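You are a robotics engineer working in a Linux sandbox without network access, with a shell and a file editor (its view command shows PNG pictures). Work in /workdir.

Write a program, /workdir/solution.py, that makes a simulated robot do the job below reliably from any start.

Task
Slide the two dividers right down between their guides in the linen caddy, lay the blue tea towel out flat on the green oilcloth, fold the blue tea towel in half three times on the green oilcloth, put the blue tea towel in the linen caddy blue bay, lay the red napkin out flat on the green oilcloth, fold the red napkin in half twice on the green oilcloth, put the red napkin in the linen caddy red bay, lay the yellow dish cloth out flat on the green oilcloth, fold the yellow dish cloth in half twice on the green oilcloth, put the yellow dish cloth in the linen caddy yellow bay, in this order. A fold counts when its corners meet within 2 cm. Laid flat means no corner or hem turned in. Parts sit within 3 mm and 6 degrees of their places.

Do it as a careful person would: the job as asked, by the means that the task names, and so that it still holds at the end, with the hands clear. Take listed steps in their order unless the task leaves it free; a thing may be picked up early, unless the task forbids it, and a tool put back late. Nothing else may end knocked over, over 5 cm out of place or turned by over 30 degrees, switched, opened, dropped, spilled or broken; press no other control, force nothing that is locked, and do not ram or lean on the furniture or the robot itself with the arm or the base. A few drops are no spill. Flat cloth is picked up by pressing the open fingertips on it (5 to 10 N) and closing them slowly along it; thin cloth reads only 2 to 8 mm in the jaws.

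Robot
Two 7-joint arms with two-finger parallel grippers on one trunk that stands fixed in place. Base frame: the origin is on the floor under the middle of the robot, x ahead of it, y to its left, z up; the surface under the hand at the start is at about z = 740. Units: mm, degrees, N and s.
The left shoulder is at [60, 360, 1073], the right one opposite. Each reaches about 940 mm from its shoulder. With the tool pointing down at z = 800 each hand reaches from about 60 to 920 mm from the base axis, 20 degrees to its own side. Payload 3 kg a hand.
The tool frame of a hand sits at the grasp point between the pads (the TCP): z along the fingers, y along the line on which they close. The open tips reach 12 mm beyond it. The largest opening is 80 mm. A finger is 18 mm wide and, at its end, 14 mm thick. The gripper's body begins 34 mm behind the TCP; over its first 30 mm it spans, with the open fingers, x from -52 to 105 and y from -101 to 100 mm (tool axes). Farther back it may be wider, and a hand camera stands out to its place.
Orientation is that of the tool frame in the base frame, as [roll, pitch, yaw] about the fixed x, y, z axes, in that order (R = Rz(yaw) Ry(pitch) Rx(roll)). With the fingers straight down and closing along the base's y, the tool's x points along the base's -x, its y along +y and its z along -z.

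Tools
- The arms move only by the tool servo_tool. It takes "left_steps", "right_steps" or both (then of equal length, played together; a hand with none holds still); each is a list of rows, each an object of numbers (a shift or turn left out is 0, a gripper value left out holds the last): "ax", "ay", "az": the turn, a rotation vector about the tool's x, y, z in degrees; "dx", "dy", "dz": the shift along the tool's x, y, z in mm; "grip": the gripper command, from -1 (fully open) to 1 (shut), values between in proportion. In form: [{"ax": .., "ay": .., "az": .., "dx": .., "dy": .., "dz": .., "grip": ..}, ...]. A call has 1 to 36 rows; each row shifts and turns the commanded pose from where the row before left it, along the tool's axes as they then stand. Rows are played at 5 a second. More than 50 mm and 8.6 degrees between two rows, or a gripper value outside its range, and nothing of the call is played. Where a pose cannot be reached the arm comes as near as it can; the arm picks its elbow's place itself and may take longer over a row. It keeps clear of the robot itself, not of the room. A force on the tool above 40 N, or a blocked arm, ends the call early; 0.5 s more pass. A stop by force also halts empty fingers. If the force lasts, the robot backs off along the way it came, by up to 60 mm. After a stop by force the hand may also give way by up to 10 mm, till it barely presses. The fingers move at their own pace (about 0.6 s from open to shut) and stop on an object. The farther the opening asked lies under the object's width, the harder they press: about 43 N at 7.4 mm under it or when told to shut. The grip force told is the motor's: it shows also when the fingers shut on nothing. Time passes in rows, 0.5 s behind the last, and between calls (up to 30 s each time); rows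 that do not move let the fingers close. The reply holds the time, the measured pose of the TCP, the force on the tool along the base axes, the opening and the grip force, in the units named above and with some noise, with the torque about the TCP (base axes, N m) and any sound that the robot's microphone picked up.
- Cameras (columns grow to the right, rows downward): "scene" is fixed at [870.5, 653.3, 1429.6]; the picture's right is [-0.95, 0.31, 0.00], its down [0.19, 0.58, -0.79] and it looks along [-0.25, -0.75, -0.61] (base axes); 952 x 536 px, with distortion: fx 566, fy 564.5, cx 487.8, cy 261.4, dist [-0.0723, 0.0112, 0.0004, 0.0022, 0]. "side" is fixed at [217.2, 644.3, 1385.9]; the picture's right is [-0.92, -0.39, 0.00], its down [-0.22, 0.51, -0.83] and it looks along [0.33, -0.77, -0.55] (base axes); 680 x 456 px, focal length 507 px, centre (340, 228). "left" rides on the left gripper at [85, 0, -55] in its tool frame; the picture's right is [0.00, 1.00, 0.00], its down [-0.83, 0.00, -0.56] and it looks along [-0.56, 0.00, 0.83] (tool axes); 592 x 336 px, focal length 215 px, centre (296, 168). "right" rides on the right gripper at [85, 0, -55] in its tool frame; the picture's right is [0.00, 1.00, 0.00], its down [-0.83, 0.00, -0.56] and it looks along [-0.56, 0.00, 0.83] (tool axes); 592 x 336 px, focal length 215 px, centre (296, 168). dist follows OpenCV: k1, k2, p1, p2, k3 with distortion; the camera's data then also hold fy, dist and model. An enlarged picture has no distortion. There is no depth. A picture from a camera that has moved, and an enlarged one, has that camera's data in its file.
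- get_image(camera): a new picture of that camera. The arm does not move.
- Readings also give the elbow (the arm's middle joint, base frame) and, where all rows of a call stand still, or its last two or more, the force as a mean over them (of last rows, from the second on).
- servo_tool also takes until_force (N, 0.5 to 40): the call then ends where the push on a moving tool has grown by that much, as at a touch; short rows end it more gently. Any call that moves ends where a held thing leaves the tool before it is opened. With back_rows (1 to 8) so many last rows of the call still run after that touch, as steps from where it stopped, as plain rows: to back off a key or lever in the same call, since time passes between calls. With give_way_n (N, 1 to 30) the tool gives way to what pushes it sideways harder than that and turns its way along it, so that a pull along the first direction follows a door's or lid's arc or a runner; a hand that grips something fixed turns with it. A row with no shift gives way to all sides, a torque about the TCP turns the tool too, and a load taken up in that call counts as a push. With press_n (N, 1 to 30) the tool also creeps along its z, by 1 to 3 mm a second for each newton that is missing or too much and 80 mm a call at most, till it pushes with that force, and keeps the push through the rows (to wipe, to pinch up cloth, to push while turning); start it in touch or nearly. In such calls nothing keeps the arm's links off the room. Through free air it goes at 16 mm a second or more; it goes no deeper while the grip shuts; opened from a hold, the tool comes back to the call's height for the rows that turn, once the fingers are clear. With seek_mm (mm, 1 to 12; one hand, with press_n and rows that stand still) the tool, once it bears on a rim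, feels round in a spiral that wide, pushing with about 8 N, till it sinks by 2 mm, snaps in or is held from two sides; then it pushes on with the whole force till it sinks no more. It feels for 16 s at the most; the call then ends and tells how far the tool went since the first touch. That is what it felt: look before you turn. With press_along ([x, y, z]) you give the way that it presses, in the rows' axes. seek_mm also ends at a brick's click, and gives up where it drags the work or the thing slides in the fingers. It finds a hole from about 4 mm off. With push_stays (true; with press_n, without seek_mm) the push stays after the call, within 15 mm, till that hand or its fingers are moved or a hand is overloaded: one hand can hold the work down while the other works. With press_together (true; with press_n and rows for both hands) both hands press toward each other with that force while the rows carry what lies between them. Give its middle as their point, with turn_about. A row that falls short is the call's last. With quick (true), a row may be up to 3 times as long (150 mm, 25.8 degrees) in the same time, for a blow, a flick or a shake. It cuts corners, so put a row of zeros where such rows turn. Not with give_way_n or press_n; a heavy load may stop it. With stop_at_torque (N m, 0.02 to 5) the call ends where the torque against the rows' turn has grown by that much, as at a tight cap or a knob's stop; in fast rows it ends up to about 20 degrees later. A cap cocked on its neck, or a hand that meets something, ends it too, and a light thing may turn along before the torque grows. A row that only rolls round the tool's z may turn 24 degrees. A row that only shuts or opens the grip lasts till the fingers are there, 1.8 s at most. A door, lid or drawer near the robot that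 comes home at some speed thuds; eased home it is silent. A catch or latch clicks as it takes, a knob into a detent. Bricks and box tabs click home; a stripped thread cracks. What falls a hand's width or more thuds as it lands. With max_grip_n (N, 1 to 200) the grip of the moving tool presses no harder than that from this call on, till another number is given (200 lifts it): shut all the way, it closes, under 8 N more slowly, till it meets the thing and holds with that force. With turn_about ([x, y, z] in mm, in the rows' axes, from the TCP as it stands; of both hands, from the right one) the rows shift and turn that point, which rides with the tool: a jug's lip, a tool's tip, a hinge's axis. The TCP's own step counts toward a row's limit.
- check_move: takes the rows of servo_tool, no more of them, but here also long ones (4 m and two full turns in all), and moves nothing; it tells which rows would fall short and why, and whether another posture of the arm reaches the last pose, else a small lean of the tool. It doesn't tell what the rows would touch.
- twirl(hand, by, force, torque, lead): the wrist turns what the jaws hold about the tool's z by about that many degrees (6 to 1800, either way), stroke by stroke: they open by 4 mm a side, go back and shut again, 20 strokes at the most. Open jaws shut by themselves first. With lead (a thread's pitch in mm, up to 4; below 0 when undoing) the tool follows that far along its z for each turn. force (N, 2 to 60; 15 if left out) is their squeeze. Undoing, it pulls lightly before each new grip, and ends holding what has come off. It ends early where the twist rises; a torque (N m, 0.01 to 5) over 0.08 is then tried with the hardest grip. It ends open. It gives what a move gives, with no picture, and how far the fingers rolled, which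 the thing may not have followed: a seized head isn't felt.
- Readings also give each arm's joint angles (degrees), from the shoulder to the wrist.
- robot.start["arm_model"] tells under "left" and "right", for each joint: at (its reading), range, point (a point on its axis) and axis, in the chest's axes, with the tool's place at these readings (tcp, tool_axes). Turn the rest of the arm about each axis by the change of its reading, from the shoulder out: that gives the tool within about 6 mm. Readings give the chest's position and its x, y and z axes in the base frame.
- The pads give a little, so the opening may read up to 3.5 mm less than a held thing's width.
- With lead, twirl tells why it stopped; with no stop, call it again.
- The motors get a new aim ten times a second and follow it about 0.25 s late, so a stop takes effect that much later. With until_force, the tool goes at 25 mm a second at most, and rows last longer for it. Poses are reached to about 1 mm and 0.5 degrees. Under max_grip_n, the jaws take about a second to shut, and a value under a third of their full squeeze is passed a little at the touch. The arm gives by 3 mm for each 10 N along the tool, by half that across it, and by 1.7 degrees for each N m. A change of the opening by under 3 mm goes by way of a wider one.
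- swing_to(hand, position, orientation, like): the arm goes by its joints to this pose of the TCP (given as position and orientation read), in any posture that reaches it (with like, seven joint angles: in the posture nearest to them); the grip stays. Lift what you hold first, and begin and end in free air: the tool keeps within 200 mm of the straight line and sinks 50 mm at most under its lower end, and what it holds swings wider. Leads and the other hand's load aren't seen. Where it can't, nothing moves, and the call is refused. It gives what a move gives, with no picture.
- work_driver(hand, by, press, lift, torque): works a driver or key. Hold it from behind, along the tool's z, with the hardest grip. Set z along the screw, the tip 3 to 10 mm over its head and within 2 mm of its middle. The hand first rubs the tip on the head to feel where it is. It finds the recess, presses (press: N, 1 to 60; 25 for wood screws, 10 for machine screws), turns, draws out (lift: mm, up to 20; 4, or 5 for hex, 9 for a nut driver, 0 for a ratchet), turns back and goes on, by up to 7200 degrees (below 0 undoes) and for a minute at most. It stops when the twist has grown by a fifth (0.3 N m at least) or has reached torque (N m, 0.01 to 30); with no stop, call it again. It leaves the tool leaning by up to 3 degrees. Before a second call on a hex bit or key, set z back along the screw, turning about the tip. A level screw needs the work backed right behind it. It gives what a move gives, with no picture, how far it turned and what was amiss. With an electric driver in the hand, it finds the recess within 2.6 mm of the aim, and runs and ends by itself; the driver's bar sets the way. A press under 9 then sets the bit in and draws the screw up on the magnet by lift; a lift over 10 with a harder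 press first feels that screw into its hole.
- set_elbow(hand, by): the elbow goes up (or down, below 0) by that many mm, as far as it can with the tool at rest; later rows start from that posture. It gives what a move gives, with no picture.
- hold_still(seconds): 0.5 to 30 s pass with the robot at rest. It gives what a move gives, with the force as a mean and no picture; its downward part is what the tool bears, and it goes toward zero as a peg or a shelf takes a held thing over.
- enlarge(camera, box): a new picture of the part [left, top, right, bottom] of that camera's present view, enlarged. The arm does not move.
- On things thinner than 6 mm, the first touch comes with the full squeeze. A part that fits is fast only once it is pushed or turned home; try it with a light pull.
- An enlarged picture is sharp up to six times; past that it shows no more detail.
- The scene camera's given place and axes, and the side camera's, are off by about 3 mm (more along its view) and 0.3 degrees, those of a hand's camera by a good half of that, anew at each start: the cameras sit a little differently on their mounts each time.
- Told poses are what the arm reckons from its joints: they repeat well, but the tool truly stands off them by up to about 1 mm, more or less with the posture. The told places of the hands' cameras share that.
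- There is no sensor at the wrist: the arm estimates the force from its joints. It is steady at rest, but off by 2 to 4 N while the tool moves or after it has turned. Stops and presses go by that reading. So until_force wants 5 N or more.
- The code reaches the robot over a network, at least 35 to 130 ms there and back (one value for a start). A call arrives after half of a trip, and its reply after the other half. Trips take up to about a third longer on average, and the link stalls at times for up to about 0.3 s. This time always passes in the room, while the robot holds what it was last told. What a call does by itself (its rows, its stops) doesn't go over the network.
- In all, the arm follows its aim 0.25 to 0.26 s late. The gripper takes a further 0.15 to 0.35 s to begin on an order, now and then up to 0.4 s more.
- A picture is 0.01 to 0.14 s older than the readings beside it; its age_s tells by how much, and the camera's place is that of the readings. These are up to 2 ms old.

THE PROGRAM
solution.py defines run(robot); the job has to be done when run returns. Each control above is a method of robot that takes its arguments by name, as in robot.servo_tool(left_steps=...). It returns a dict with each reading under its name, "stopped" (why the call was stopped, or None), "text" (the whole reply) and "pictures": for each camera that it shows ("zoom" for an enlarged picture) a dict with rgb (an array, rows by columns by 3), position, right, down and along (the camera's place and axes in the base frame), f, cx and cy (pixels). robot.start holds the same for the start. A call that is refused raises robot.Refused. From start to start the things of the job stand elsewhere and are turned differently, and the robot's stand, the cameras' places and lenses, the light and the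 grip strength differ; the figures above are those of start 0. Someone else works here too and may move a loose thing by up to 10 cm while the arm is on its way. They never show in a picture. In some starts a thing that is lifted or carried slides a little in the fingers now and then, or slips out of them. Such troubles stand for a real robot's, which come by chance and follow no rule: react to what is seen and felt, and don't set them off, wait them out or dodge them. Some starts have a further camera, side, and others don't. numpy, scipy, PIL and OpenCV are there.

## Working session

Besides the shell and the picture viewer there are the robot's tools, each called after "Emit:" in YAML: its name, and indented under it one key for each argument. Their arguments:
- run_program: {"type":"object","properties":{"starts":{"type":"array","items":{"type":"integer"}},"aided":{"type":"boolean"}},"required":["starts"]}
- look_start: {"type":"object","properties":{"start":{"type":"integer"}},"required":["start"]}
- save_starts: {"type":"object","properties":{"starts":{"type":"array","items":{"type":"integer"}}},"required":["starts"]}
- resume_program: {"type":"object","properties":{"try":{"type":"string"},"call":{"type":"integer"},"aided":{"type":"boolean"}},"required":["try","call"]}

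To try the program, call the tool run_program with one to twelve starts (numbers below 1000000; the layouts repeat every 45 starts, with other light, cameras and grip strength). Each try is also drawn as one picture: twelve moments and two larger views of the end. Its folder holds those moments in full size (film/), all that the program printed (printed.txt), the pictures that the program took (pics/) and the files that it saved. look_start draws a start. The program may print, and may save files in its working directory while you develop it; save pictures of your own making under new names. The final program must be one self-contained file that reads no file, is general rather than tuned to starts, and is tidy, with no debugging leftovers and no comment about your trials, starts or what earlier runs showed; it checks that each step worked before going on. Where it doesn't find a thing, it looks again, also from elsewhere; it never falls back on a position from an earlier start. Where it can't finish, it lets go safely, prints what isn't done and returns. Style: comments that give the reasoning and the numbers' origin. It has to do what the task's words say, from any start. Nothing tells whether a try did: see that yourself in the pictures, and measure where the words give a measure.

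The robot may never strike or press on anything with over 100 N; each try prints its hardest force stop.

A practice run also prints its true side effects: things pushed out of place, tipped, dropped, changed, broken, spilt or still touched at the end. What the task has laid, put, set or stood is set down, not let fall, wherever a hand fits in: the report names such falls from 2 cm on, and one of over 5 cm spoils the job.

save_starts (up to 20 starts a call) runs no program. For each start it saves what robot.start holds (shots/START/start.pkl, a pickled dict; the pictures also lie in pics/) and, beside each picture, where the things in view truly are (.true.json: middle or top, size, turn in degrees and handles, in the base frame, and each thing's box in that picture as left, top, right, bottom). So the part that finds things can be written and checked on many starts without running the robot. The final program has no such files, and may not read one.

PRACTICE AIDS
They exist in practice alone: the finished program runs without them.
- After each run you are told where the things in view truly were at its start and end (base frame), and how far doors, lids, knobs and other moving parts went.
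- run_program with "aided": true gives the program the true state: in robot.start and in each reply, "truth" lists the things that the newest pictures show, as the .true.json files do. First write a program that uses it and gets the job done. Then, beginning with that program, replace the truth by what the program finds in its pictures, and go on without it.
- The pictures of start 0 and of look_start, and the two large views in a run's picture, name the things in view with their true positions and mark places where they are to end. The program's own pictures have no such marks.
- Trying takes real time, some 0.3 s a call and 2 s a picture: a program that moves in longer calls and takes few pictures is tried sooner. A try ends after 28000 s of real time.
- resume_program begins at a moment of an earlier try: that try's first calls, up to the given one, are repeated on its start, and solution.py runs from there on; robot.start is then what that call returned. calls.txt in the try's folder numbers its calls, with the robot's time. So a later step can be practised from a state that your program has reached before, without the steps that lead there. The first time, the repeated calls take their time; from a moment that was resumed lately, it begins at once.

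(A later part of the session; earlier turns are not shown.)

```bash
cd /workdir; cat src/55_pinch.py src/60_spread.py
```

```text
# ---------------------------------------------------------------------------------------------
# Taking hold of cloth, and letting go of it
# ---------------------------------------------------------------------------------------------

# stance: with the open tips just over the cloth; jaws: their opening; sense: +1 or -1 for the
# side, across the yaw, of the finger that is on the cloth's inner side.
Grasp = namedtuple("Grasp", "stance jaws sense cost")


def inner_way(stance, sense):
    return sense * left_of(toward(stance.yaw))


def skimming(stance, gap, clearance):
    """The stance at the height where its lowest finger tip clears the table by so much."""
    tips = stance.carry([[x, y, 12] for x in (-7, 7) for y in (-gap / 2 - 11, gap / 2 + 11)])
    return stance.moved(UP * (TABLE + clearance - tips[:, 2].min()))


class Pincher:
    """A pinch draws the cloth between the finger tips up into a loop. Cloth keeps a sharp crease,
    so the loop is undone as it was made, by pressing the tips down and opening them."""

    def __init__(self, bench):
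        self.bench, self.arms = bench, bench.arms

    def grasps(self, hand, hold, sight, thickness=LAYER):
        """The ways in which a hand can pinch a hold, the easiest first."""
        easy = heading(outward(hand, hold.xy)) - SIDE[hand] * 35
        found = []
        for off in (0, 20, -20, 40, -40, 60, -60):
            way = turned(hold.inward, off)
            centre = hold.xy + hold.inward * (hold.tail + hold.jaws / 2)
            if abs(off) > hold.slack or sight.room(centre + np.outer((-1, 0, 1), way * (hold.jaws / 2 + 7))) < 13:
                continue
            for sense in (1, -1):
                yaw = wrap(heading(way) - 90 * sense, easy)
                for pitch in (0, 10, -10, 20, -20):
                    stance = skimming(Stance(at(centre, TOUCH), yaw, pitch * toward(yaw)), hold.jaws, thickness)
                    if self.bench.fits(hand, stance) and self.bench.fits(hand, stance.moved(way * hold.jaws / 2)):
                        found.append(Grasp(stance, hold.jaws, sense, abs(off) / 25 + abs(yaw - easy) / 90 + abs(pitch) / 12))
                        break
        return sorted(found, key=lambda grasp: grasp.cost)

    def bear_down(self, hands, gap, press):
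        for _ in range(4):
            self.arms.grip(hands, [gap] * 3, press_n=press)
            if all(self.arms.force(hand)[2] > 0.7 * press for hand in hands):
                break
        say('bear', _, [f'z{self.arms.stance(h).spot[2] - 752:.1f} f{self.arms.force(h)[2]}' for h in hands])   #DBG

    def work_jaws(self, senses, start, gaps, press, draw=0.0):
        """Changes the opening from `start` through `gaps` while pressing. The hands shift so that
        the inner fingers stand still, or else go outward by `draw` in all; if those moved inward,
        two hands would pull the cloth out of each other's jaws."""
        now = self.arms.stances(senses)
        shifts = (start - np.array(gaps)) / 2 - np.linspace(0, draw, len(gaps))
        stopped = self.arms.play({hand: [now[hand].moved(inner_way(now[hand], sense) * shift) for shift in shifts]
                                  for hand, sense in senses.items()}, gaps, press_n=press)
        if stopped:
            raise Trouble(stopped)

    def close(self, grasps, jaws, press):
        """Closes slowly at first, while the cloth begins to buckle."""
        self.bear_down(grasps, jaws, press)
        self.work_jaws(each(grasps, lambda grasp: grasp.sense), jaws,
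                       jaws * vec(0.92, 0.84, 0.76, 0.68, 0.59, 0.5, 0.39, 0.25, 0, 0), press)
        say('pinch', jaws, [f"{h[0]} z{self.arms.stance(h).spot[2] - 752:.1f} g{self.arms.gap(h)}" for h in grasps])   #DBG

    def undo(self, grasps, jaws):
        """Presses, opens, which draws the loops out flat, and rises."""
        self.arms.grip(grasps, [0] * 3 + [8] * 3, press_n=12)
        self.bear_down(grasps, 8, 12)
        self.work_jaws(each(grasps, lambda grasp: grasp.sense), 8, np.interp(range(8), (-1, 5), (8, jaws)), 12, 10)
        self.arms.move(each(self.arms.stances(grasps), lambda stance: stance.moved(UP * 25)), speed=120)

    def holding(self, hand):
        return 0.9 < self.arms.gap(hand) < 25

    def approach(self, grasps, jaws):
        """The last stretch slants outward, so that a hem that stands up is laid out and not in."""
        low = each(grasps, lambda grasp: grasp.stance.moved(UP * 4))
        near = each(grasps, lambda grasp: grasp.stance.moved(at(inner_way(grasp.stance, grasp.sense) * 10, 26)))
        over = {hand: eased_reach(hand, stance.level(self.bench.CRUISE)) for hand, stance in near.items()}
        self.arms.follow(self.arms.route([(over, 550), (near, 350), (low, 80)]), jaws)

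    def pinch(self, grasps, press=10):
        """Takes hold, and returns the opening that it began with. Shut on nothing, the jaws read
        0; at 6 mm or more, the cloth stands edgewise between them and will not bear a pull."""
        jaws = max(grasp.jaws for grasp in grasps.values())
        self.approach(grasps, jaws)
        self.close(grasps, jaws, press)
        first = [self.arms.gap(h) for h in grasps]                                          #DBG
        jammed = [hand for hand in grasps if self.arms.gap(hand) > 6]
        if jammed:
            self.arms.follow({hand: [self.arms.stance(hand).moved(UP * 5)] * 4 for hand in jammed})
        second = [self.arms.gap(h) for h in grasps]                                         #DBG
        again = {hand: grasp._replace(stance=grasp.stance.moved(inner_way(grasp.stance, grasp.sense) * 6))
                 for hand, grasp in grasps.items() if not self.holding(hand)}
        if again:
            self.arms.move(each(self.arms.stances(again), lambda stance: stance.moved(UP * 25)), speed=150)
            self.arms.follow(self.arms.route([(each(again, lambda grasp: grasp.stance.moved(UP * rise)), 120)
                                              for rise in (25, 25, 25, 4)]), jaws + 10)
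            self.close(again, jaws + 10, press + 2)
        rec('pinch', jaws=jaws, first=first, second=second, last=[self.arms.gap(h) for h in grasps])   #DBG
        if not all(map(self.holding, grasps)):
            raise Trouble("the pinch missed")
        return jaws

    def let_go(self):
        """Ends a move that went wrong: what is still held is lowered onto the oilcloth first."""
        for hand in HANDS:
            stance = self.arms.stance(hand)
            if self.holding(hand) and stance.spot[2] > TOUCH + 30:
                try:
                    if self.holding(OTHER[hand]):
                        self.arms.grip([OTHER[hand]], [44])
                    self.arms.move({OTHER[hand]: self.bench.aside(OTHER[hand])}, speed=300)
                    goal = self.bench.middle + (0, SIDE[hand] * 40)
                    over = eased_reach(hand, Stance(at(goal, max(stance.spot[2], TOUCH + 200)), -SIDE[hand] * 30))
                    self.arms.move({hand: over}, {hand: eased_reach(hand, Stance(at(goal, TOUCH + 40), over.yaw))}, speed=250)
                except Trouble as trouble:
                    say('LETGO', trouble)                                                   #DBG
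                    continue
        self.arms.grip(HANDS, [44])

    # ----- both hands side by side

    def abreast(self, yaws, x, z, width, lean=0.0):
        """Both hands side by side over the oilcloth, their cameras outward. Next to the caddy
        the right hand leans, which lifts its camera over the rim."""
        stances = {}
        for hand in HANDS:
            # Right of the oilcloth is the caddy; on its left the other cloths may reach onto it.
            y = self.bench.middle[1] - 8 + SIDE[hand] * width / 2
            aslant = -12.0 * np.clip((self.bench.caddy_edge + 135 - y) / 15, 0, 1)
            stances[hand] = Stance(vec(x, y, z), yaws[hand], (lean, aslant))
            if span_of(hand, stances[hand]) > STRETCHED - 12:
                stances[hand] = eased_reach(hand, stances[hand])
        return stances

    def leaning_back(self, place, least):
        """Near the robot the fingers have to lean back, and the hands' bodies then hang lower.
        place(degrees) gives the stances; they are raised as far as the table and the caddy ask."""
        spare = np.interp(place(0)["right"].spot[2], (TOUCH + 40, TOUCH + 150), (10, 60))
        back = next((back for back in range(least, 44, 3) if span_of("right", place(back)["right"]) > FOLDED + spare), 44)
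        rim = np.vstack([stance.carry(HAND_RIM) for stance in place(back).values()])
        rise = max(0.0, (self.bench.floor_under(rim) - rim[:, 2]).max())
        return each(place(back), lambda stance: stance.moved(UP * rise))

    def over_edge(self, place, top, skim, hanging, least):
        """The legs that lower a hanging hem behind the table's near edge and draw it over that:
        set down from above, a curled corner would be tucked under, but so it arrives level and is
        stroked open. place(x, z, degrees) gives the stances."""
        return [(self.leaning_back(lambda back: place(self.bench.table_edge + x, z, back), least), 220)
                for x, z in ((-28, top), (-28, top - 55), (20, max(skim + 10, top - 130)),
                             (max(70, hanging / 2), skim), (hanging + 17, skim))]

    @staticmethod
    def wheeled(start, goal, share):
        """Between two places of both hands, turning about their middle so that they keep apart."""
        stances = {hand: start[hand].blend(goal[hand], share) for hand in HANDS}
        old, new = (ends["left"].xy - ends["right"].xy for ends in (start, goal))
        line = toward(heading(old) + wrap(heading(new) - heading(old)) * share)
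        line *= np.interp(share, (0, 1), (np.linalg.norm(old), np.linalg.norm(new)))
        middle = (stances["left"].xy + stances["right"].xy) / 2
        return {hand: eased_reach(hand, stance.moved(middle + SIDE[hand] * line / 2 - stance.xy))
                for hand, stance in stances.items()}


# ---------------------------------------------------------------------------------------------
# Laying a cloth out flat
# ---------------------------------------------------------------------------------------------

class Spreader(Pincher):
    """Cloth is always trailed toward the outer finger. The other way, it would turn over about
    the pinch, and the held hem would end rolled in."""

    def __init__(self, bench):
        super().__init__(bench)
        self.chance = np.random.default_rng(0)      # varies the choice when one keeps failing
        self.last_holds = []
        self.last_way = -1.0                        # the sign of x in which the cloth was last trailed

    def release(self, grasps, jaws, scooped):
        self.arms.move(each(self.arms.stances(grasps), lambda stance: stance.level(TOUCH + 12)), speed=80)
        if scooped:
            self.arms.grip(grasps, [jaws])
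        else:
            self.undo(grasps, jaws)

    # ----- with one hand

    def drape(self, cloth, sight, hands=HANDS, noise=0.2):
        """Lifts the cloth by one tip and trails it across the oilcloth: that draws it out, with a
        corner at the trailing end, and gives two hands room to work."""
        choices = []
        for vertex, hand in itertools.product(sight.vertices, hands):
            # Off the oilcloth, only the side of a heap that faces it is known to be free.
            beyond = max(0.0, vertex.xy[1] - max(sight.ring[:, 1].mean() + 30, self.bench.middle[1] + self.bench.half[1]))
            for grasp in self.grasps(hand, tip_hold(vertex), sight)[:1]:
                worth = 2 * squareness(vertex) - vertex.angle / 90 - 0.3 * grasp.cost - beyond / 5
                choices.append((worth + self.chance.normal(0, noise), hand, grasp))
        if not choices or max(choice[0] for choice in choices) < -4:
            depth = ndimage.distance_transform_edt(sight.mask)
            inside = sight.grid.xy[np.unravel_index(depth.argmax(), depth.shape)]
            choices = [(-grasp.cost, hand, grasp) for hand in hands for angle in (0, 90)
                       for grasp in self.grasps(hand, Hold(inside, toward(angle), 40, -25, 50), sight)[:1]]
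        if not choices:
            raise Trouble(f"the {cloth.name} is out of reach")
        _, hand, grasp = max(choices, key=lambda choice: choice[0])
        dbg_draw({hand: grasp}, 'drape')                                                    #DBG
        self.arms.move({OTHER[hand]: self.bench.aside(OTHER[hand])}, speed=550)
        jaws = self.pinch({hand: grasp})
        drop = 0.9 * math.hypot(cloth.length, cloth.width) - 25
        start = self.bench.middle + (90, SIDE[hand] * 175)
        end = self.bench.middle + (-70, -SIDE[hand] * 105)
        yaw = wrap(heading(start - end) - 90 * grasp.sense, heading(outward(hand, end)) - SIDE[hand] * 35)
        yaw = heading(outward(hand, end)) + SIDE[hand] * np.clip(roll_of(hand, Stance(at(end, TOUCH), yaw)), -150, 75)
        self.arms.glide({hand: eased_reach(hand, self.arms.stance(hand).level(TABLE + 0.9 * drop), 20)}, 1.4)
        for spot, seconds in ((at(start, TABLE + drop), 1.6), (at(end, TOUCH + 25), 2.2)):
            self.arms.glide({hand: eased_reach(hand, Stance(spot, yaw), 20)}, seconds)
        self.release({hand: grasp}, jaws, D.scoop)
        self.last_holds = []

    # ----- with two hands

    @staticmethod
    def hanging_yaws(stances):
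        """The yaws that keep both holds untwisted once the hands are abreast, as far as the hands'
        bodies allow, and how many degrees are left over."""
        twist = wrap(90 - heading(stances["left"].xy - stances["right"].xy))
        wanted = {hand: SIDE[hand] * (stance.yaw + twist) for hand, stance in stances.items()}
        least = 45 if dist(stances["left"].xy, stances["right"].xy) > 240 else 70
        yaws = {hand: float(np.clip(yaw, -180 + least, -least)) for hand, yaw in wanted.items()}
        return ({hand: SIDE[hand] * yaws[hand] for hand in HANDS},
                sum(abs(yaws[hand] - wanted[hand]) for hand in HANDS))

    def workable(self, grasps):
        """Whether the arms stay apart on the way to these grasps, in them and on the way up."""
        down = each(grasps, lambda grasp: grasp.stance)
        shut = each(grasps, lambda grasp: grasp.stance.moved(inner_way(grasp.stance, grasp.sense) * grasp.jaws / 2))
        if min(room_between(down), room_between(shut)) < 24:
            return False
        aloft = self.abreast(self.hanging_yaws(shut)[0], self.bench.middle[0], TOUCH + 300,
                             dist(shut["left"].xy, shut["right"].xy))
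        ways = [{hand: self.bench.lookout(hand).blend(down[hand].level(self.bench.CRUISE), share) for hand in HANDS}
                for share in (0.5, 0.75)] + [self.wheeled(shut, aloft, share) for share in (0.33, 0.66, 1)]
        return min(map(room_between, ways)) > 14

    def choose(self, pairs, sight, noise):
        """The best pair that the hands can take, with their grasps, or None."""
        best, best_worth = None, 0.0
        ranked = sorted(((pair.worth + self.chance.normal(0, noise), pair) for pair in pairs), key=lambda p: -p[0])
        for worth, pair in ranked[:14]:
            if worth < best_worth:
                break
            choices = []
            for left, right in (pair.holds, pair.holds[::-1]):
                twist = abs(wrap(90 - heading(left.xy - right.xy)))
                if twist < 115:
                    for both in itertools.product(self.grasps("left", left, sight)[:7], self.grasps("right", right, sight)[:7]):
                        # Abreast, the hands face each other: their outer fingers must be on one side.
                        if both[0].sense != both[1].sense:
                            grasps = dict(zip(HANDS, both))
                            wring = self.hanging_yaws(each(grasps, lambda grasp: grasp.stance))[1]
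                            choices.append((worth - 0.02 * (both[0].cost + both[1].cost + twist / 60 + wring / 30), grasps))
            for worth, grasps in sorted(choices, key=lambda choice: -choice[0])[:14]:
                if worth > best_worth and self.workable(grasps):
                    best, best_worth = (pair, grasps), worth
        return best

    def spread(self, cloth, pair, grasps, turn_over=False):
        """Lifts the cloth by two holds, pulls it taut and trails it onto the oilcloth."""
        middle, half = self.bench.middle, self.bench.half
        jaws = self.pinch(grasps)
        held = self.arms.stances()
        yaws = self.hanging_yaws(held)[0]
        way = grasps["right"].sense * (-1 if turn_over else 1)
        width = dist(held["left"].xy, held["right"].xy)
        taken = jaws + max(hold.tail for hold in pair.holds)

        def hanging_length():
            if pair.hem:
                return cloth.length + cloth.width - pair.hem - taken
            # The wider the holds are apart, the nearer they are to a diagonal, and the less hangs.
            return float(np.clip(cloth.length + cloth.width - width - 2 * taken + 20, 0.72 * cloth.width, cloth.length))

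        up = {hand: eased_reach(hand, stance.moved(UP * 110)) for hand, stance in held.items()}
        self.arms.glide(up, 0.8)
        top = TOUCH + hanging_length() + 45
        aloft = self.abreast(yaws, middle[0] + 20, top, width - 4)
        self.arms.trace(lambda share: self.wheeled(up, aloft, share), 1.8)
        # The hands part till the cloth pulls back, and no farther than the oilcloth has room for.
        widest = min(pair.hem + 5 if pair.hem else math.hypot(cloth.length, cloth.width), 2 * half[1] - 60)
        if widest > width:
            taut = self.abreast(yaws, middle[0] + 20, top, widest)
            self.arms.play(self.arms.route([(taut, 40)]), until_force=6)
        say('taut', [self.arms.gap(h) for h in HANDS], round(dist(*[s.xy for s in self.arms.stances().values()])))   #DBG
        if not all(map(self.holding, HANDS)):
            raise Trouble("the cloth slipped out")
        width = dist(*[stance.xy for stance in self.arms.stances().values()]) - 5
        length = hanging_length()
        top = TOUCH + length + 15
        if way > 0:
            # The stand may reach 25 mm over the oilcloth's far edge.
            last = middle[0] + min(half[0] - 43 - taken, (length - taken) / 2 + 5)
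            legs = self.over_edge(lambda x, z, back: self.abreast(yaws, x, z, width, -back), top + 20, TOUCH + 36, min(length, 270), 0)
            self.arms.glide(legs[0][0], 1.6)
            self.arms.follow(self.arms.route(legs[1:] + [(self.abreast(yaws, last, TOUCH + 22, width), 150)]))
        else:
            # With no edge to draw it over, the hem meets the table at a shallow angle and is drawn on.
            last = max(middle[0] - 15 - (length + taken) / 2 + taken, middle[0] - half[0] + taken + 25)
            first = min(last + length + 55, middle[0] + half[0] + 10)
            self.arms.glide(self.abreast(yaws, first, top, width), 1.3)
            self.arms.trace(lambda share: self.leaning_back(lambda back: self.abreast(
                yaws, first + (last - first) * share, np.interp(share, (0, 0.22, 1), (top, top - 42, TOUCH + 22)), width, -back), 0), 1.8)
        self.last_holds, self.last_way = [stance.xy for stance in self.arms.stances().values()], way
        D.opt.update(way=way, laid=own(cloth.name))                                         #DBG
        self.release(grasps, jaws, turn_over or max(hold.tail for hold in pair.holds) < 0)

    # ----- smoothing

    def brush(self, sight, strokes):
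        """One finger pins the cloth at the stroke's start. The other, which a lean of 3.5 degrees
        keeps just clear of it, opens outward and lays down what stands up or is turned in."""
        for start, end in sorted(strokes, key=lambda stroke: -stroke[1][1]):
            way, jaws = unit(end - start), min(dist(start, end), 76.0)
            choices = [(grasp.cost + 0.5 * (SIDE[hand] * (end[1] - self.bench.middle[1]) < 0), hand, grasp) for hand in HANDS
                       for grasp in self.grasps(hand, Hold(start - 14 * way, -way, 20, -jaws, jaws), sight)]
            if choices:
                _, hand, grasp = min(choices, key=lambda choice: choice[0])
                inner = inner_way(grasp.stance, grasp.sense)
                shut = skimming(Stance(at(start + 14 * inner, TOUCH), grasp.stance.yaw, grasp.stance.lean - 3.5 * inner), 0, LAYER)
                over = {hand: eased_reach(hand, shut.level(self.bench.CRUISE - 30)), OTHER[hand]: self.bench.aside(OTHER[hand])}
                self.arms.follow(self.arms.route([(over, 550), ({hand: shut.moved(UP * 25)}, 300), ({hand: shut.moved(UP * 3)}, 100)]), 0)
                self.bear_down([hand], 0, 6)
                self.work_jaws({hand: grasp.sense}, 0, np.r_[np.linspace(0, jaws, int(jaws / 7) + 2)[1:], jaws, jaws], 6)
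                self.arms.move({hand: eased_reach(hand, self.arms.stance(hand).moved(UP * 60))}, speed=250)

    @staticmethod
    def flaws(cloth, frame):
        """The strokes that would lay down what is missing from the outline, with how much that is.
        A flap reaches as far in from its crease as the outline misses."""
        found = []
        for corner, missing in zip(frame.corners, frame.missing(frame.corners)):
            if missing > 8:
                way = unit(corner - frame.centre)
                found.append((missing, corner - way * (2 * missing + 14), corner + way * 4))
        wanted = (cloth.length, cloth.width) if frame.lengths[0] > frame.lengths[1] else (cloth.width, cloth.length)
        for side, normal in enumerate(frame.normals):
            depth, point = frame.dent(side)
            if depth > 10:
                found.append((depth, point - normal * (2 * depth + 14), point + normal * 4))
            # A side that is too short has a hem turned in, or standing, at one of its ends.
            short = wanted[side % 2] - frame.lengths[side]
            if short > 15:
                for end, way in zip(frame.along(side, (0, 1)), (-left_of(normal), left_of(normal))):
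                    found.append((short, end - way * (short + 14) - normal * 16, end + way * (short + 4) - normal * 16))
        return found

    @staticmethod
    def side_pairs(cloth, frame, last_holds):
        """For a cloth that lies nearly open: its sides, the soundest first."""
        missing = frame.missing(frame.corners)
        pairs = []
        for side, normal in enumerate(frame.normals):
            hem = min(cloth.length, cloth.width, key=lambda size: abs(size - frame.lengths[side]))
            if hem != cloth.length:
                continue
            ends = missing[[side, (side + 1) % 4]]
            holds = []
            for corner, gone, way in zip(frame.along(side, (0, 1)), ends, (left_of(normal), -left_of(normal))):
                point = corner + way * (13 + 1.3 * max(0.0, gone - 8))
                while frame.missing([point])[0] > 1 and dist(point, corner) < 150:
                    point = point - normal * 2
                holds.append(Hold(point, -normal, 0, TAIL, D.jaws))
            worth = 1.3 + 0.1 * abs(normal[0]) - 0.008 * (ends.sum() + frame.dent(side)[0])
            # What the last pinches left is best mended by letting it hang from the opposite side.
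            if last_holds:
                worth -= 0.2 * unit(np.mean(last_holds, axis=0) - frame.centre) @ normal
            pairs.append(Pair(worth, holds, hem))
        return pairs

    def lay_flat(self, cloth, rounds=30):
        """Returns the frame of the cloth once it lies flat on the oilcloth."""
        brushed, relaid, best_share, stuck = 0, 0, 0.0, 0
        self.last_holds = []
        for _ in range(rounds):
            try:
                sight = self.bench.look(cloth)
                if sight is None or (np.abs(sight.ring - self.bench.middle) > self.bench.half).any(-1).mean() > 0.5:
                    self.fetch(cloth)
                    continue
                share = sight.area / (cloth.length * cloth.width)
                stuck = 0 if share > min(best_share + 0.05, 0.75) else stuck + 1
                best_share = max(share, best_share)
                pairs = pairs_of(sight.ring, sight.vertices, cloth, self.last_holds)
                turn_over = False
                if share > 0.75:
                    frame = Frame(sight.ring)
                    flaws = self.flaws(cloth, frame)
                    lengthwise = cloth.length == cloth.width or frame.lengths[0] > frame.lengths[1]
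                    worst = max([0.0] + [flaw[0] for flaw in flaws])
                    dbg_frame(frame, flaws)                                                 #DBG
                    if worst < (12 if brushed else 1) and lengthwise and frame.skew < 26 and share > 0.94:
                        dbg_draw({}, 'FLAT'); closeup(self.bench, sight, 'c')               #DBG
                        return sight
                    if flaws and not brushed and worst < 45 and lengthwise:
                        brushed += 1
                        dbg_draw({}, 'brush', flaws); closeup(self.bench, sight, 'c')       #DBG
                        self.brush(sight, [flaw[1:] for flaw in flaws])
                        continue
                    # What neither brushing nor trailing opens is tucked under; it has to come on top.
                    relaid += brushed
                    turn_over = relaid == 3
                    relaid %= 3
                    pairs = self.side_pairs(cloth, frame, self.last_holds) + [pair._replace(worth=pair.worth - 0.3) for pair in pairs]
                brushed = 0
                choice = self.choose(pairs, sight, 0.02 + 0.03 * stuck) if stuck < 4 and share > 0.28 or stuck == 1 else None
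                if choice:
                    dbg_draw(choice[1], f"{'F' if turn_over else 'A' if choice[0].hem else 'D'}{choice[0].worth:.2f}")   #DBG
                    self.spread(cloth, *choice, turn_over)
                else:
                    self.drape(cloth, sight, noise=0.2 + 0.2 * stuck)
                    best_share = 0.0
            except Trouble as trouble:
                say('TROUBLE', trouble); D.opt['trouble'] = str(trouble)[:60]               #DBG
                self.let_go()
                self.last_holds = []
        raise Trouble(f"the {cloth.name} could not be laid flat")

    def fetch(self, cloth):
        """Finds a cloth that lies beside the oilcloth, and drapes it over that."""
        middle, half = self.bench.middle, self.bench.half
        places = [middle + offset for offset in ((40, half[1] + 90), (-90, half[1] + 160), (200, half[1] + 140), (half[0] + 60, 0))]
        for _ in range(8):
            place = places.pop(0)
            hand = "left" if place[1] > -60 else "right"
            self.arms.move({OTHER[hand]: self.bench.aside(OTHER[hand]), hand: eased_reach(hand, viewpoint(place, 450, 0, 20))}, gap=80)
            sight = self.bench.see(cloth, [hand], place, TABLE + 8)
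            if sight and dist(sight.ring.mean(0), place) < 60:
                return self.drape(cloth, sight, [hand])
            if sight:
                places.insert(0, sight.ring.mean(0))
            if not places:
                break
        raise Trouble(f"the {cloth.name} was not found")
```

```bash
cd /workdir; cat src/65_fold.py dev/dbg.py dev/e17.py dev/e18.py dev/bx.sh dev/an34.py dev/an25.py dev/looks.py
```

```text
# ---------------------------------------------------------------------------------------------
# Folding, and putting away
# ---------------------------------------------------------------------------------------------

# Where a crease is pinched: the middle between the hands, the heading from the right hand to the
# left one, their distance, and how far their fingers lean toward each other.
Span = namedtuple("Span", "centre line width splay")


def facing(span, z, back=0.0):
    """Both hands on a crease, their cameras outward; the fingers lean `back` across it."""
    way = toward(span.line)
    return {hand: Stance(at(span.centre + SIDE[hand] * way * span.width / 2, z), span.line - 180 * (hand == "left"),
                         back * left_of(way) - SIDE[hand] * way * span.splay) for hand in HANDS}


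class Folder(Pincher):
    """A fold is made by pinching its crease and lifting till the halves hang side by side: so
    they come out even by themselves."""

    def crease(self, frame, sides, insets, jaws, layers):
        """The best way to pinch the line from the middle of one of these sides to the opposite one.
        Upright fingers slip least, so they lean only as far as the wrists need room."""
        found = []
        for side, splay in itertools.product(sides, SPLAYS[layers]):
            ends = [frame.along(k, [0.5])[0] - frame.normals[k] * inset for k, inset in zip((side, (side + 2) % 4), insets)]
            for left, right in (ends, ends[::-1]):
                span = Span((left + right) / 2, wrap(heading(left - right), 90), dist(left, right), splay)
                stances = each(facing(span, TOUCH), lambda stance: skimming(stance, jaws, layers * LAYER))
                room = room_between(stances)
                if room > 5 and all(self.bench.fits(hand, stance) for hand, stance in stances.items()):
                    found.append((min(room, 12) - 0.7 * abs(splay) - 0.05 * abs(span.line - 90), span, stances))
        if not found:
            raise Trouble("the crease is out of reach")
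        return max(found, key=lambda way: way[0])[1:]

    def take_up(self, stances, jaws, layers):
        grasps = each(stances, lambda stance: Grasp(stance, jaws, 0, 0))
        dbg_draw(grasps, 'M')                                                               #DBG
        middle = (stances["left"].xy + stances["right"].xy) / 2
        wide = each(stances, lambda stance: stance.moved(unit(stance.xy - middle) * 40).level(self.bench.CRUISE + 40))
        start = self.arms.stances()
        self.arms.trace(lambda share: self.wheeled(start, wide, share), 1.6, jaws)
        self.arms.follow(self.arms.route([(each(stances, lambda stance: stance.moved(UP * rise)), speed)
                                          for rise, speed in ((26, 300), (4, 80))]), jaws)
        if opt('ease', *EASE[layers]):
            self.bear_down(grasps, jaws, 10)
            self.arms.grip(grasps, np.linspace(jaws, 12 + 4 * layers, 8)[1:], press_n=10)
            self.arms.move(each(self.arms.stances(grasps), lambda stance: stance.moved(UP * 5)), speed=30)
            self.arms.grip(grasps, [0, 0])
        else:
            self.close(grasps, jaws, 10)
        D.opt['gaps'] = [self.arms.gap(h) for h in stances]; D.opt['shut'] = own(D.last[1].name)   #DBG
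        if not all(map(self.holding, stances)):
            self.undo(grasps, jaws)
            return False
        return True

    def draw_on(self, span, hanging, low, end, turn):
        """Lifts what the hands hold, lowers its hem behind the table's edge and trails it on till
        its middle lies at `end`, turned to the left by `turn`. Returns where the hands are then."""
        top = TOUCH + hanging + 22
        self.arms.glide(facing(span, top), 0.8 + hanging / 200)
        D.opt.update(up=own(D.last[1].name), upgap=[self.arms.gap(h) for h in HANDS], top=top, span=span)   #DBG
        skim = max(low + 14, TOUCH + 34)
        legs = self.over_edge(lambda x, z, back: facing(span._replace(centre=vec(x, end[1]), line=90.0), z, back), top, skim, hanging, 18)
        brink, back = vec(self.bench.table_edge - 28, end[1]), -legs.pop(0)[0]["right"].lean[0]
        self.arms.trace(lambda share: facing(span._replace(centre=span.centre + (brink - span.centre) * share,
                                                           line=span.line + (90 - span.line) * share), top, back * share),
                        1.5 + abs(90 - span.line) / 60)
        D.opt['brink'] = own(D.last[1].name)                                                #DBG
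        start = brink + (hanging / 2 + 45, 0)
        for share in np.linspace(0, 1, 7)[1:]:
            laid = span._replace(centre=start + (end - start) * share + toward(turn * share) * hanging / 2, line=90 + turn * share)
            legs.append((facing(laid, skim + (low - skim) * share, 18), 130))
        self.arms.follow(self.arms.route(legs))
        D.opt['laid'] = own(D.last[1].name)                                                 #DBG
        if not all(map(self.holding, HANDS)):
            raise Trouble("the cloth slipped out")
        return laid

    def turn_over(self, span, length, taken, low):
        """Carries the held crease of a packet of that length over to its hem. The bend takes up
        about 8 mm, and the way is flatter than a circle so that the lower half stays down."""
        radius = length / 2 - taken - TURN

        def held(share):
            angle = math.pi * share
            return facing(span._replace(centre=span.centre - (radius + 8) * (1 - math.cos(angle)) * vec(1, 0)),
                          low + 8 * share + 0.75 * radius * math.sin(angle), 18 * math.cos(angle))

        self.arms.trace(held, 3.0)
        D.opt['turned'] = own(D.last[1].name)                                               #DBG

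    def halve(self, cloth, frame, count):
        """The first fold halves the cloth's width, and the second the strip that this leaves. The
        strip is laid askew, since hands that are close together can't stand one behind the other."""
        layers, middle = 2 ** count, self.bench.middle
        jaws, half = opt('jaws', *JAWS[layers]), (cloth.width, cloth.length)[count] / 2
        sides = [0] if count else [k for k in range(2) if frame.lengths[k] < 1.15 * cloth.width]
        span, stances = self.crease(frame, sides, (7, 12) if count else (17, 17), jaws, layers)
        if not self.take_up(stances, jaws, layers):
            return False
        taken, low = jaws / 2 - 5, TOUCH + 2 * layers * LAYER + 14
        turn = 0 if count else 30 if cloth.length > cloth.width else opt('turn', *TURNS)
        laid = self.draw_on(span, half - taken, low, middle + (-20, -15 if count == 0 else 20), turn)
        if count and cloth.folds == 3:
            self.turn_over(laid, half, taken, low)
        self.arms.grip(HANDS, [60])
        self.arms.move(each(self.arms.stances(), lambda stance: stance.moved(UP * 60)), speed=150)
        return True

    def fold(self, cloth, sight, first=0):
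        """Makes all folds, and returns the sight of the bundle."""
        for count in range(first, 2):
            area = sight.area / (2 if count and cloth.folds == 3 else 1)
            for _ in range(3):
                frame = Frame(sight.ring)
                D.frame = frame; before = own(cloth.name)                                   #DBG
                done = self.halve(cloth, frame, count)
                o = dict(D.opt)                                                             #DBG
                sight = self.bench.look(cloth)
                if sight is None:
                    raise Trouble(f"the {cloth.name} was lost from sight")
                dbg_fold(self.bench, cloth, sight, frame, 2 ** count, o, before, area)      #DBG
                if done:
                    break
            if not 0.4 < sight.area / area < 0.64:
                dbg_draw({}, 'bad')                                                         #DBG
                raise Trouble(f"a fold of the {cloth.name} came out uneven")
        return sight

    def stow(self, cloth, sight):
        """Takes the bundle by its last crease, which holds all layers, and trails it into its bay."""
        hand, (bay, room) = "right", self.bench.bays[cloth.colour]
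        frame, thickness = Frame(sight.ring), 2 ** cloth.folds * LAYER
        length = cloth.length / 2 ** (cloth.folds - 1)
        side, bite = 0, opt('bite', *BITES)
        way, jaws = 1, bite + 10
        hold = Hold(frame.along(side, [0.5])[0], -frame.normals[side], 0, -10, jaws)
        grasp = min(self.grasps(hand, hold, sight, thickness), key=lambda grasp: abs(grasp.stance.yaw - 90))
        scoop = inner_way(grasp.stance, grasp.sense) * math.degrees(math.atan(0.4 * thickness / (jaws + 14)))
        grasp = grasp._replace(stance=Stance(grasp.stance.spot, grasp.stance.yaw, grasp.stance.lean + scoop))
        D.frame = frame; dbg_draw({hand: grasp}, 'stow'); before = own(cloth.name)          #DBG
        self.arms.move({"left": self.bench.aside("left")}, speed=550)
        self.approach({hand: grasp}, jaws)
        self.close({hand: grasp}, jaws, 10)
        D.opt['gaps'] = [self.arms.gap(hand)]; D.opt['shut'] = own(cloth.name); tipshot(self.bench, [hand])   #DBG
        if not self.holding(hand):
            raise Trouble("the pinch missed")
        hanging = length - bite
        high = self.bench.HIGH_EDGE + 12 + hanging + 20
        self.arms.glide({hand: self.arms.stance(hand).level(high)}, 1.4)
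        sideshot(self.bench, hand, hanging); D.opt['up'] = own(cloth.name); D.opt['upgap'] = self.arms.gap(hand); D.opt['hand'] = self.arms.stance(hand).spot   #DBG
        last = bay[0] + way * (hanging - length / 2 + 8)
        first = bay[0] - way * (room / 2 + 25)

        def placed(x, z):
            return {hand: eased_reach(hand, Stance(vec(x, bay[1], z), 90))}

        self.arms.glide(placed(first, high), 2.2)
        top, low = TABLE + 30 + 12 + hanging, TOUCH + 6 + thickness + 10
        self.arms.glide(placed(first, top), 0.6)
        self.arms.trace(lambda share: placed(first + (last - first) * share, np.interp(share, (0, 0.35, 1), (top, top - 12, low))), 2.0)
        D.opt['laid'] = own(cloth.name)                                                     #DBG
        self.arms.grip([hand], [40])
        self.arms.move({hand: eased_reach(hand, self.arms.stance(hand).level(self.bench.CRUISE + 20))}, speed=200)
        dbg_stow(self.bench, cloth, bay, before)                                            #DBG

EASE = {1: (0,), 2: (0, 1)}; BITES = (32, 42); JAWS = {1: (46,), 2: (58, 76)}; TURN = 6; TURNS = (30, 45)
SPLAYS = {1: (-12, -7, 0, 4, 7, 10, 14), 2: (0, 4, 7, 10, 14)}
import os, re, time, json, pickle, traceback
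np.set_printoptions(precision=1,suppress=True,linewidth=200)
class D:
    truth=None; t0=time.time(); k=0; t=0; n=0; log=None; opt={}; last=None; frame=None
    start=int((re.findall(r'start(\d+)',os.getcwd()) or [0])[-1]); rng=np.random.default_rng([start,int((re.findall(r'runs/(\d+)',os.getcwd()) or [0])[-1])])
def say(*a):
    if D.log is None: D.log=open('log.txt','w',buffering=1)
    print(f'[{D.n} t={D.t:.0f} r={time.time()-D.t0:.0f}]',*a,file=D.log)
def rec(kind,**k):
    with open('rec.jsonl','a') as f: f.write(json.dumps(dict(kind=kind,call=D.n,t=D.t,pic=D.k,**k),default=lambda x:np.asarray(x).tolist())+'\n')
def opt(key,*values):
    D.opt[key]=values[D.rng.integers(len(values))]; return D.opt[key]
def dbg_call(arms,tool,reply):
    D.n+=1; D.t=reply.get('time_s',D.t)
    if 'truth' in reply: D.truth=reply['truth']
    s=reply.get('stopped')
    if s and 'as much as' not in s: say('STOP',tool,re.sub(r'stopped in |; the comm.*|\(the readings.*','',s)[:110],*[np.round(reply.get(h+k)).astype(int).tolist() for h in HANDS for k in ('_position','_joint angles')])
    if tool=='servo_tool':
        for k,v in reply.items():
            if 'short' in k or 'sound' in k or 'heard' in k: say('NOTE',k,str(v)[:160])
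def thing(name):
    t=[t for t in D.truth or [] if t['name']==name]; return t[0] if t else None
def own(name):
    t=thing(name); return np.zeros((0,3)) if t is None else np.array(t['own_corners'])
def tell(name):
    t=thing(name)
    return '' if t is None else f"own {[[int(x) for x in c] for c in t['own_corners']]} open {t['lies_open']} top {t['top_z']}".replace(', ',',')
def snap(tag,rgb):
    D.k+=1; cv2.imwrite(f'v{D.k:03d}_{tag}.jpg',np.ascontiguousarray(rgb[:,:,::-1]),[cv2.IMWRITE_JPEG_QUALITY,90])
def dbg_sight(bench,cloth,sight,plans):
    D.last=(bench,cloth,sight,plans,thing(cloth.name)); D.frame=None; share=sight.area/cloth.length/cloth.width
    say('look',D.k+1,f'{share:.2f}',tell(cloth.name)); rec('look',name=cloth.colour,share=share,truth=thing(cloth.name),opt=D.opt); D.opt={}
def dbg_frame(frame,flaws):
    D.frame=frame; rec('frame',lengths=frame.lengths,corners=frame.corners,missing=frame.missing(frame.corners),dents=[frame.dent(k)[0] for k in range(4)],skew=frame.skew,flaws=len(flaws))
def dbg_draw(grasps,text,strokes=()):
    bench,cloth,s,plans,truth=D.last; g=s.grid; im=plans[0].copy(); px=lambda q:tuple(int(x) for x in g.cells(q[:2])[::-1]); D.opt['act']=text
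    cv2.polylines(im,[np.int32([px(q) for q in s.ring])],True,(255,255,0),1)
    if D.frame is not None: cv2.polylines(im,[np.int32([px(q) for q in D.frame.corners])],True,(255,255,255),1)
    else:
        for v in s.vertices: cv2.putText(im,f'{v.angle:.0f}',px(v.xy-inward(v)*16+vec(5,-10)),0,0.6,(255,255,255) if squareness(v)<0.5 else (0,255,0),1+(squareness(v)>0.5))
    for c in truth['own_corners'] if truth else []: cv2.circle(im,px(c),5,(0,255,255) if c[2]<747 else (255,128,0),-1)
    for h,p in grasps.items():
        p=getattr(p,'stance',p); d=left_of(toward(p.yaw)); cv2.line(im,px(p.xy-d*20),px(p.xy+d*20),(255,0,255) if h=='left' else (255,0,0),4)
    for f in strokes: cv2.arrowedLine(im,px(f[-2]),px(f[-1]),(0,255,0),2)
    cv2.putText(im,f'{s.area/cloth.length/cloth.width:.2f} {text}',(150,26),0,0.9,(255,255,255),2); snap('look',im)
    pickle.dump(dict(plans=[cv2.imencode('.jpg',p,[1,95])[1] for p in plans],ring=s.ring,origin=g.origin,truth=truth,O=bench.middle,name=cloth.name),open(f'look{D.k:03d}.pkl','wb'))
def closeup(b,sight,tag):
    lo,hi=sight.ring.min(0)-15,sight.ring.max(0)+15
    for h in HANDS: snap(tag,b.zoom(h,[[x,y,745] for x in (lo[0],hi[0]) for y in (lo[1],hi[1])]).rgb)
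def tipshot(b,hands):
    for h in hands: snap('t',b.arms.call('enlarge',camera=h,box=[146,120,446,290])['pictures']['zoom']['rgb'])
def errs(c): return [round(x) for x in sorted(dist(c[i,:2],c[j,:2]) for i,j in itertools.combinations(range(4),2))] if len(c) else []
def sideshot(b,hand,hanging):
    p=b.arms.stance(hand).spot; snap('s',b.zoom(OTHER[hand],[p+(x,y,z) for x in (-70,70) for y in (-70,70) for z in (0,-hanging-30)]).rgb)
def dbg_fold(b,cloth,sight,F,layers,o,before,a0):
    G=Frame(sight.ring); D.frame=G; closeup(b,sight,'f'); c=own(cloth.name)
    rec('fold',name=cloth.colour,layers=layers,opt=o,before=before,after=c,errs=errs(c),l0=F.lengths,l1=G.lengths,c0=F.corners,c1=G.corners,ratio=sight.area/a0,missing=G.missing(G.corners),top=thing(cloth.name)['top_z'])
    say('fold',layers,errs(c),round(sight.area/a0,2))
def dbg_stow(b,cloth,bay,before):
    o=dict(D.opt); b.arms.move({'right':eased_reach('right',viewpoint(bay,260,0,20))},gap=80)
    snap('b',b.zoom('right',[[bay[0]+x,bay[1]+y,750] for x in (-110,110) for y in (-110,110)]).rgb); c=own(cloth.name)
    rec('stow',name=cloth.colour,opt=o,before=before,after=c,errs0=errs(before),errs=errs(c),bay=bay,truth=thing(cloth.name)); say('stow',errs(before),errs(c))
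def stash(b,sp,cloth):
    a=b.arms; b.withdraw(); s=b.see(cloth)
    if s is None: return
    c=s.grid.xy[s.mask].mean(0); a.move({'left':b.aside('left')}); s=Stance(at(c,760)); g={'right':Grasp(s,80,0,0)}; sp.approach(g,80); sp.close(g,80,8)
    q=b.bays[cloth.colour][0]; E=lambda z:{'right':eased_reach('right',Stance(at(q,z)))}; a.move({'right':s.level(1080)},E(1080),E(850)); a.grip(['right'],[80])
def main(robot):
    b=Bench(robot); a=b.arms; sp=Spreader(b); fo=Folder(b); D.truth=robot.start.get('truth'); D.scene=robot.get_image(camera='scene')['pictures']['scene']; b.find_oilcloth(); b.caddy_edge=b.middle[1]-252; b.table_edge=b.middle[0]-215
    a.call('get_image',camera='scene'); b.stand=np.mean([t['centre'][:2] for t in D.truth if t['name']=='divider'],0); say('oil',b.middle,b.half,b.white)
    C=b.middle+(83,-355); b.bays={'blue':(C+(-178,0),142),'yellow':(C+(-18,0),158),'red':(C+(160,0),178)}
    D.scoop=D.start%2; D.jaws=(44,56)[D.start//2%2]
    for cloth in CLOTHS[FIRST:]:
        t0=D.t
        try:
            if D.t>TMAX: break
            sight=sp.lay_flat(cloth,11); rec('flat',name=cloth.colour,dt=D.t-t0)
            fo.stow(cloth,fo.fold(cloth,sight))
        except Trouble as e:
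            say('GIVEUP',e); rec('giveup',name=cloth.colour,why=str(e),opt=D.opt)
            try: sp.let_go(); stash(b,sp,cloth)
            except Trouble as e: say('STASH',e); sp.let_go()
    b.withdraw()
FIRST=0; TMAX=800
def run(robot):
    try: main(robot)
    except Exception: say(traceback.format_exc())
def main(robot):
    b=Bench(robot); a=b.arms; sp=Spreader(b); fo=Folder(b); D.truth=robot.start.get('truth'); b.middle=vec(*O); b.half=vec(200,235); b.caddy_edge=b.middle[1]-252; b.stand=b.middle+(300,-60); b.table_edge=b.middle[0]-215
    b.white={'left':vec(-0.22,-0.22),'right':vec(-0.27,-0.2)}
    C=b.middle+(83,-355); b.bays={'blue':(C+(-178,0),142),'yellow':(C+(-18,0),158),'red':(C+(160,0),178)}; D.scoop=0; D.jaws=44
    body(b,a,sp,fo)
def run(robot):
    try: main(robot)
    except Exception: say(traceback.format_exc())
O=(571,-90)
def one(b,fo,cloth,count,way,alone=False,turn=0,insets=(11,19)):
    s=b.look(cloth); F=Frame(s.ring); D.frame=F; before=own(cloth.name)
    fo.halve(cloth,F,count,[np.argmax(np.dot(F.normals,way))],(0,0) if alone else insets,alone,turn); o=dict(D.opt); t=b.look(cloth); dbg_fold(b,cloth,t,F,2**count,o,before,s.area); return t
#!/bin/bash
cd /workdir; cat src/10_head.py dev/dbg.py src/[2-8]*.py "$@" > solution.py; python3 -m py_compile solution.py; date
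import json,sys,glob,re,numpy as np
for d in sorted(glob.glob(f'runs/{sys.argv[1]}_start*'),key=lambda d:int(d.split('start')[1])):
    out={}
    for l in open(d+'/rec.jsonl'):
        r=json.loads(l); n=r.get('name'); o=r.get('opt',{})
        if r['kind']=='look' and not any(x[0]=='F' for x in out.get(n,[])[-9:] if x.startswith('FLAT')) :
            a=o.get('act','').rstrip('0123456789.')[:1]+('+' if o.get('way',0)>0 else '-' if o.get('way',0)<0 else '')+('!' if 'trouble' in o else '')
            out.setdefault(n,[]).append(f"{a}{r['share']*100:.0f}")
        if r['kind']=='flat': out[n].append(f"FLAT{r['dt']:.0f}s")
        if r['kind']=='fold': out[n].append(f"|M{r['layers']}:{r['errs'][1] if r['layers']==1 else r['errs'][-1]}")
        if r['kind']=='stow': out[n].append(f"|S:{r['errs'][-1]}")
        if r['kind']=='giveup': out.setdefault(n,[]).append('|X '+r['why'].replace('the ','')[-26:])
    for n,v in out.items(): print(d.split('start')[1],n[0],' '.join(v))
import json,sys,glob,numpy as np
I=lambda x:str(np.round(x).astype(int).tolist()).replace(' ','')
for f in sorted(glob.glob(f'runs/{sys.argv[1]}_start*/rec.jsonl')):
  for l in open(f):
    r=json.loads(l); o=r.get('opt',{})
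    if r['kind'] in('fold','stow') and (len(sys.argv)<3 or str(r.get('layers','s')) in sys.argv[2]):
        print(r['kind'],r['call'],r['errs'],{k:v for k,v in o.items() if k not in('shut','up','laid','brink','turned','span','top','act')},I(o['span'][1:]) if 'span' in o else '')
        print('  before',I(r['before']))
        for k in ('shut','up','brink','laid','turned'):
            if k in o: print('  ',k,I(o[k]))
        print('  after',I(r['after']), I(r.get('l1',0)))
#!/usr/bin/env python3
"""looks.py run width tag starts... : one row per start"""
import sys,glob,cv2,numpy as np
run,w,tag=sys.argv[1],int(sys.argv[2]),sys.argv[3]; rows=[]; cols=int(2000//w)
for s in sys.argv[4:]:
    s,_,rng=s.partition(':'); fs=sorted(glob.glob(f'runs/{run}_start{s}/v*_{tag}.jpg'))
    if rng: a,b=map(int,rng.split('-')); fs=[f for f in fs if a<=int(f.split('/v')[-1][:3])<=b]
    ims=[]
    for f in fs:
        im=cv2.imread(f); im=cv2.resize(im,(w,int(im.shape[0]*w/im.shape[1])),interpolation=cv2.INTER_AREA); cv2.putText(im,s+':'+f.split('/v')[-1][:3].lstrip('0'),(2,12),0,0.4,(0,255,255)); ims.append(im)
    for i in range(0,len(ims),cols):
        r=ims[i:i+cols]; H=max(x.shape[0] for x in r); rows.append(np.hstack([np.pad(x,((0,H-x.shape[0]),(0,0),(0,0))) for x in r]))
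W=max(r.shape[1] for r in rows); cv2.imwrite('view/a.png',np.vstack([np.pad(r,((0,0),(0,W-r.shape[1]),(0,0))) for r in rows]))
```

```bash
cd /workdir; python3 dev/an34.py 034 | cut -c1-420
```

```text
0 b 24 d35 D+55 A-89 b91 A+100 FLAT170s |M1:2 |M2:35 |S:34
0 r s29 31 d32 D+41 A-84 A+100 b100 FLAT152s |M1:7 |M2:20 |S:30
0 y s25 10 d27 d54 A+99 FLAT91s |M1:4 |M2:38 |S:23
1 b 25 d33 A+61 A-83 D+91 A-100 b100 FLAT149s |M1:3 |M2:144 |X  tea towel came out uneven
1 r 27 28 d44 D-62 D+63 A-87 A+87 b86 A-89 b90 A+87 b86 |X kin could not be laid flat F+88
1 y 25 23 d64 D+65 A-98 b98 FLAT101s |M1:8 |M2:46 |S:171
4 b 23 d29 D!14 d20 d23 d38 D!40 D+59 A!16 d23 d38 |X wel could not be laid flat D-69
4 r 26 33 d39 D+59 A-96 FLAT100s |M1:26 |M2:44 |S:35
4 y s7 34 34 d59 A+93 b92 A-100 FLAT120s |M1:1 |M2:14 |S:30
7 b 26 d30 D+52 D-67 D+57 D-56 D+60 D-95 b95 A+99 b99 |X wel could not be laid flat A-98
7 r 18 34 43 d30 D+40 A!41 A-48 D+47 A-48 D+42 A-92 b93 A!20 |X kin could not be laid flat d33
7 y 10 36 35 d72 D+67 A-97 b98 FLAT108s |M1:4 |M2:39 |S:18
8 b 25 d30 A+56 A-51 A+71 A-98 FLAT168s |M1:6 |M2:23 |S:37
8 r s29 34 d31 D!34 D!23 d37 A-59 A+89 A-94 b93 A+95 b94 |X kin could not be laid flat A-89
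8 y 30 30 d39 D+38 d42 A-46 D-46 D!46 A!22 d41 d63 A+56 |X oth could not be laid flat A-95
9 b 28 D-54 A!54 A!54 A+90 A!91 A!91 A+96 b99 FLAT190s |M1:3 |M2:27 |X d pose is now measured one
9 r 29 35 d35 D-44 D!45 A!46 D!47 A!47 d34 D-56 A+87 b88 |X kin could not be laid flat A-91
9 y 26 28 d31 D-63 D!63 A!62 A!62 A!61 d67 A!63 A!39 d33 |X oth could not be laid flat d34
11 b 29 D-46 A!46 A+!50 A+46 D!46 d31 A+39 D-52 D+54 A-69 |X wel could not be laid flat D+95
11 r 9 26 36 d27 d29 A+!30 d31 A-46 A+84 A-89 A+84 A-95 b95 |X kin could not be laid flat A+82
11 y 24 10 d25 d40 A-47 A+48 D-49 A+94 b94 A-93 b91 A+80 |X oth could not be laid flat A!76
12 b 21 d25 d36 D+51 A!30 D-69 A+89 b88 A+77 A-99 b98 FLAT253s |M1:12 |M2:120 |X  tea towel came out uneven
12 r 8 29 31 d29 D+39 A+45 A!14 d26 d41 A-!66 A+88 b87 A-96 |X kin could not be laid flat b97
12 y 27 26 d42 D+48 D-44 D-49 D+84 b87 A-92 b92 A+92 b95 FLAT302s |M1:66 |M2:76
13 b 22 d30 D+83 A-98 b98 FLAT87s |M1:9 |M2:16 |S:26
13 r s27 31 d31 D-37 D+39 D+29 A+30 A+37 d36 A!36 D+37 A!34 |X kin could not be laid flat D-46
13 y 31 17 d47 A+46 A!27 d27 d45 D+70 A-91 b91 A!23 d38 |X oth could not be laid flat d51
21 b 30 D-49 A!48 A-48 A+85 D!84 A!14 d23 d22 d22 d34 |X wel could not be laid flat A!34
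21 r 8 30 32 d44 A+79 A-88 b88 A+100 FLAT157s |M1:1 |M2:11 |S:61
21 y s26 23 d40 D+46 A-97 b98 FLAT89s |M1:3 |M2:50 |S:86
26 b 23 d32 D+!52 A-87 A!15 d22 d32 D+41 D-35 A+57 A-85 |X wel could not be laid flat b85
26 r 29 32 d28 D+43 D-45 A!45 A!45 D+46 d37 A!37 A!37 A!36 |X kin could not be laid flat A!36
26 y 38 38 d71 A!70 A+90 b90 A!87 b90 A!86 A!84 A!85 A!79 |X oth could not be laid flat A!78
30 b 27 d31 D+54 A!18 d29 D+49 A-57 A+!88 A-92 A+90 A-88 |X wel could not be laid flat A+86
30 r 8 32 37 d31 D+49 A-95 b95 FLAT102s |M1:7 |M2:32 |S:42
30 y s26 8 d36 D-55 A+86 A-97 FLAT120s |M1:23 |M2:261 |S:175
```

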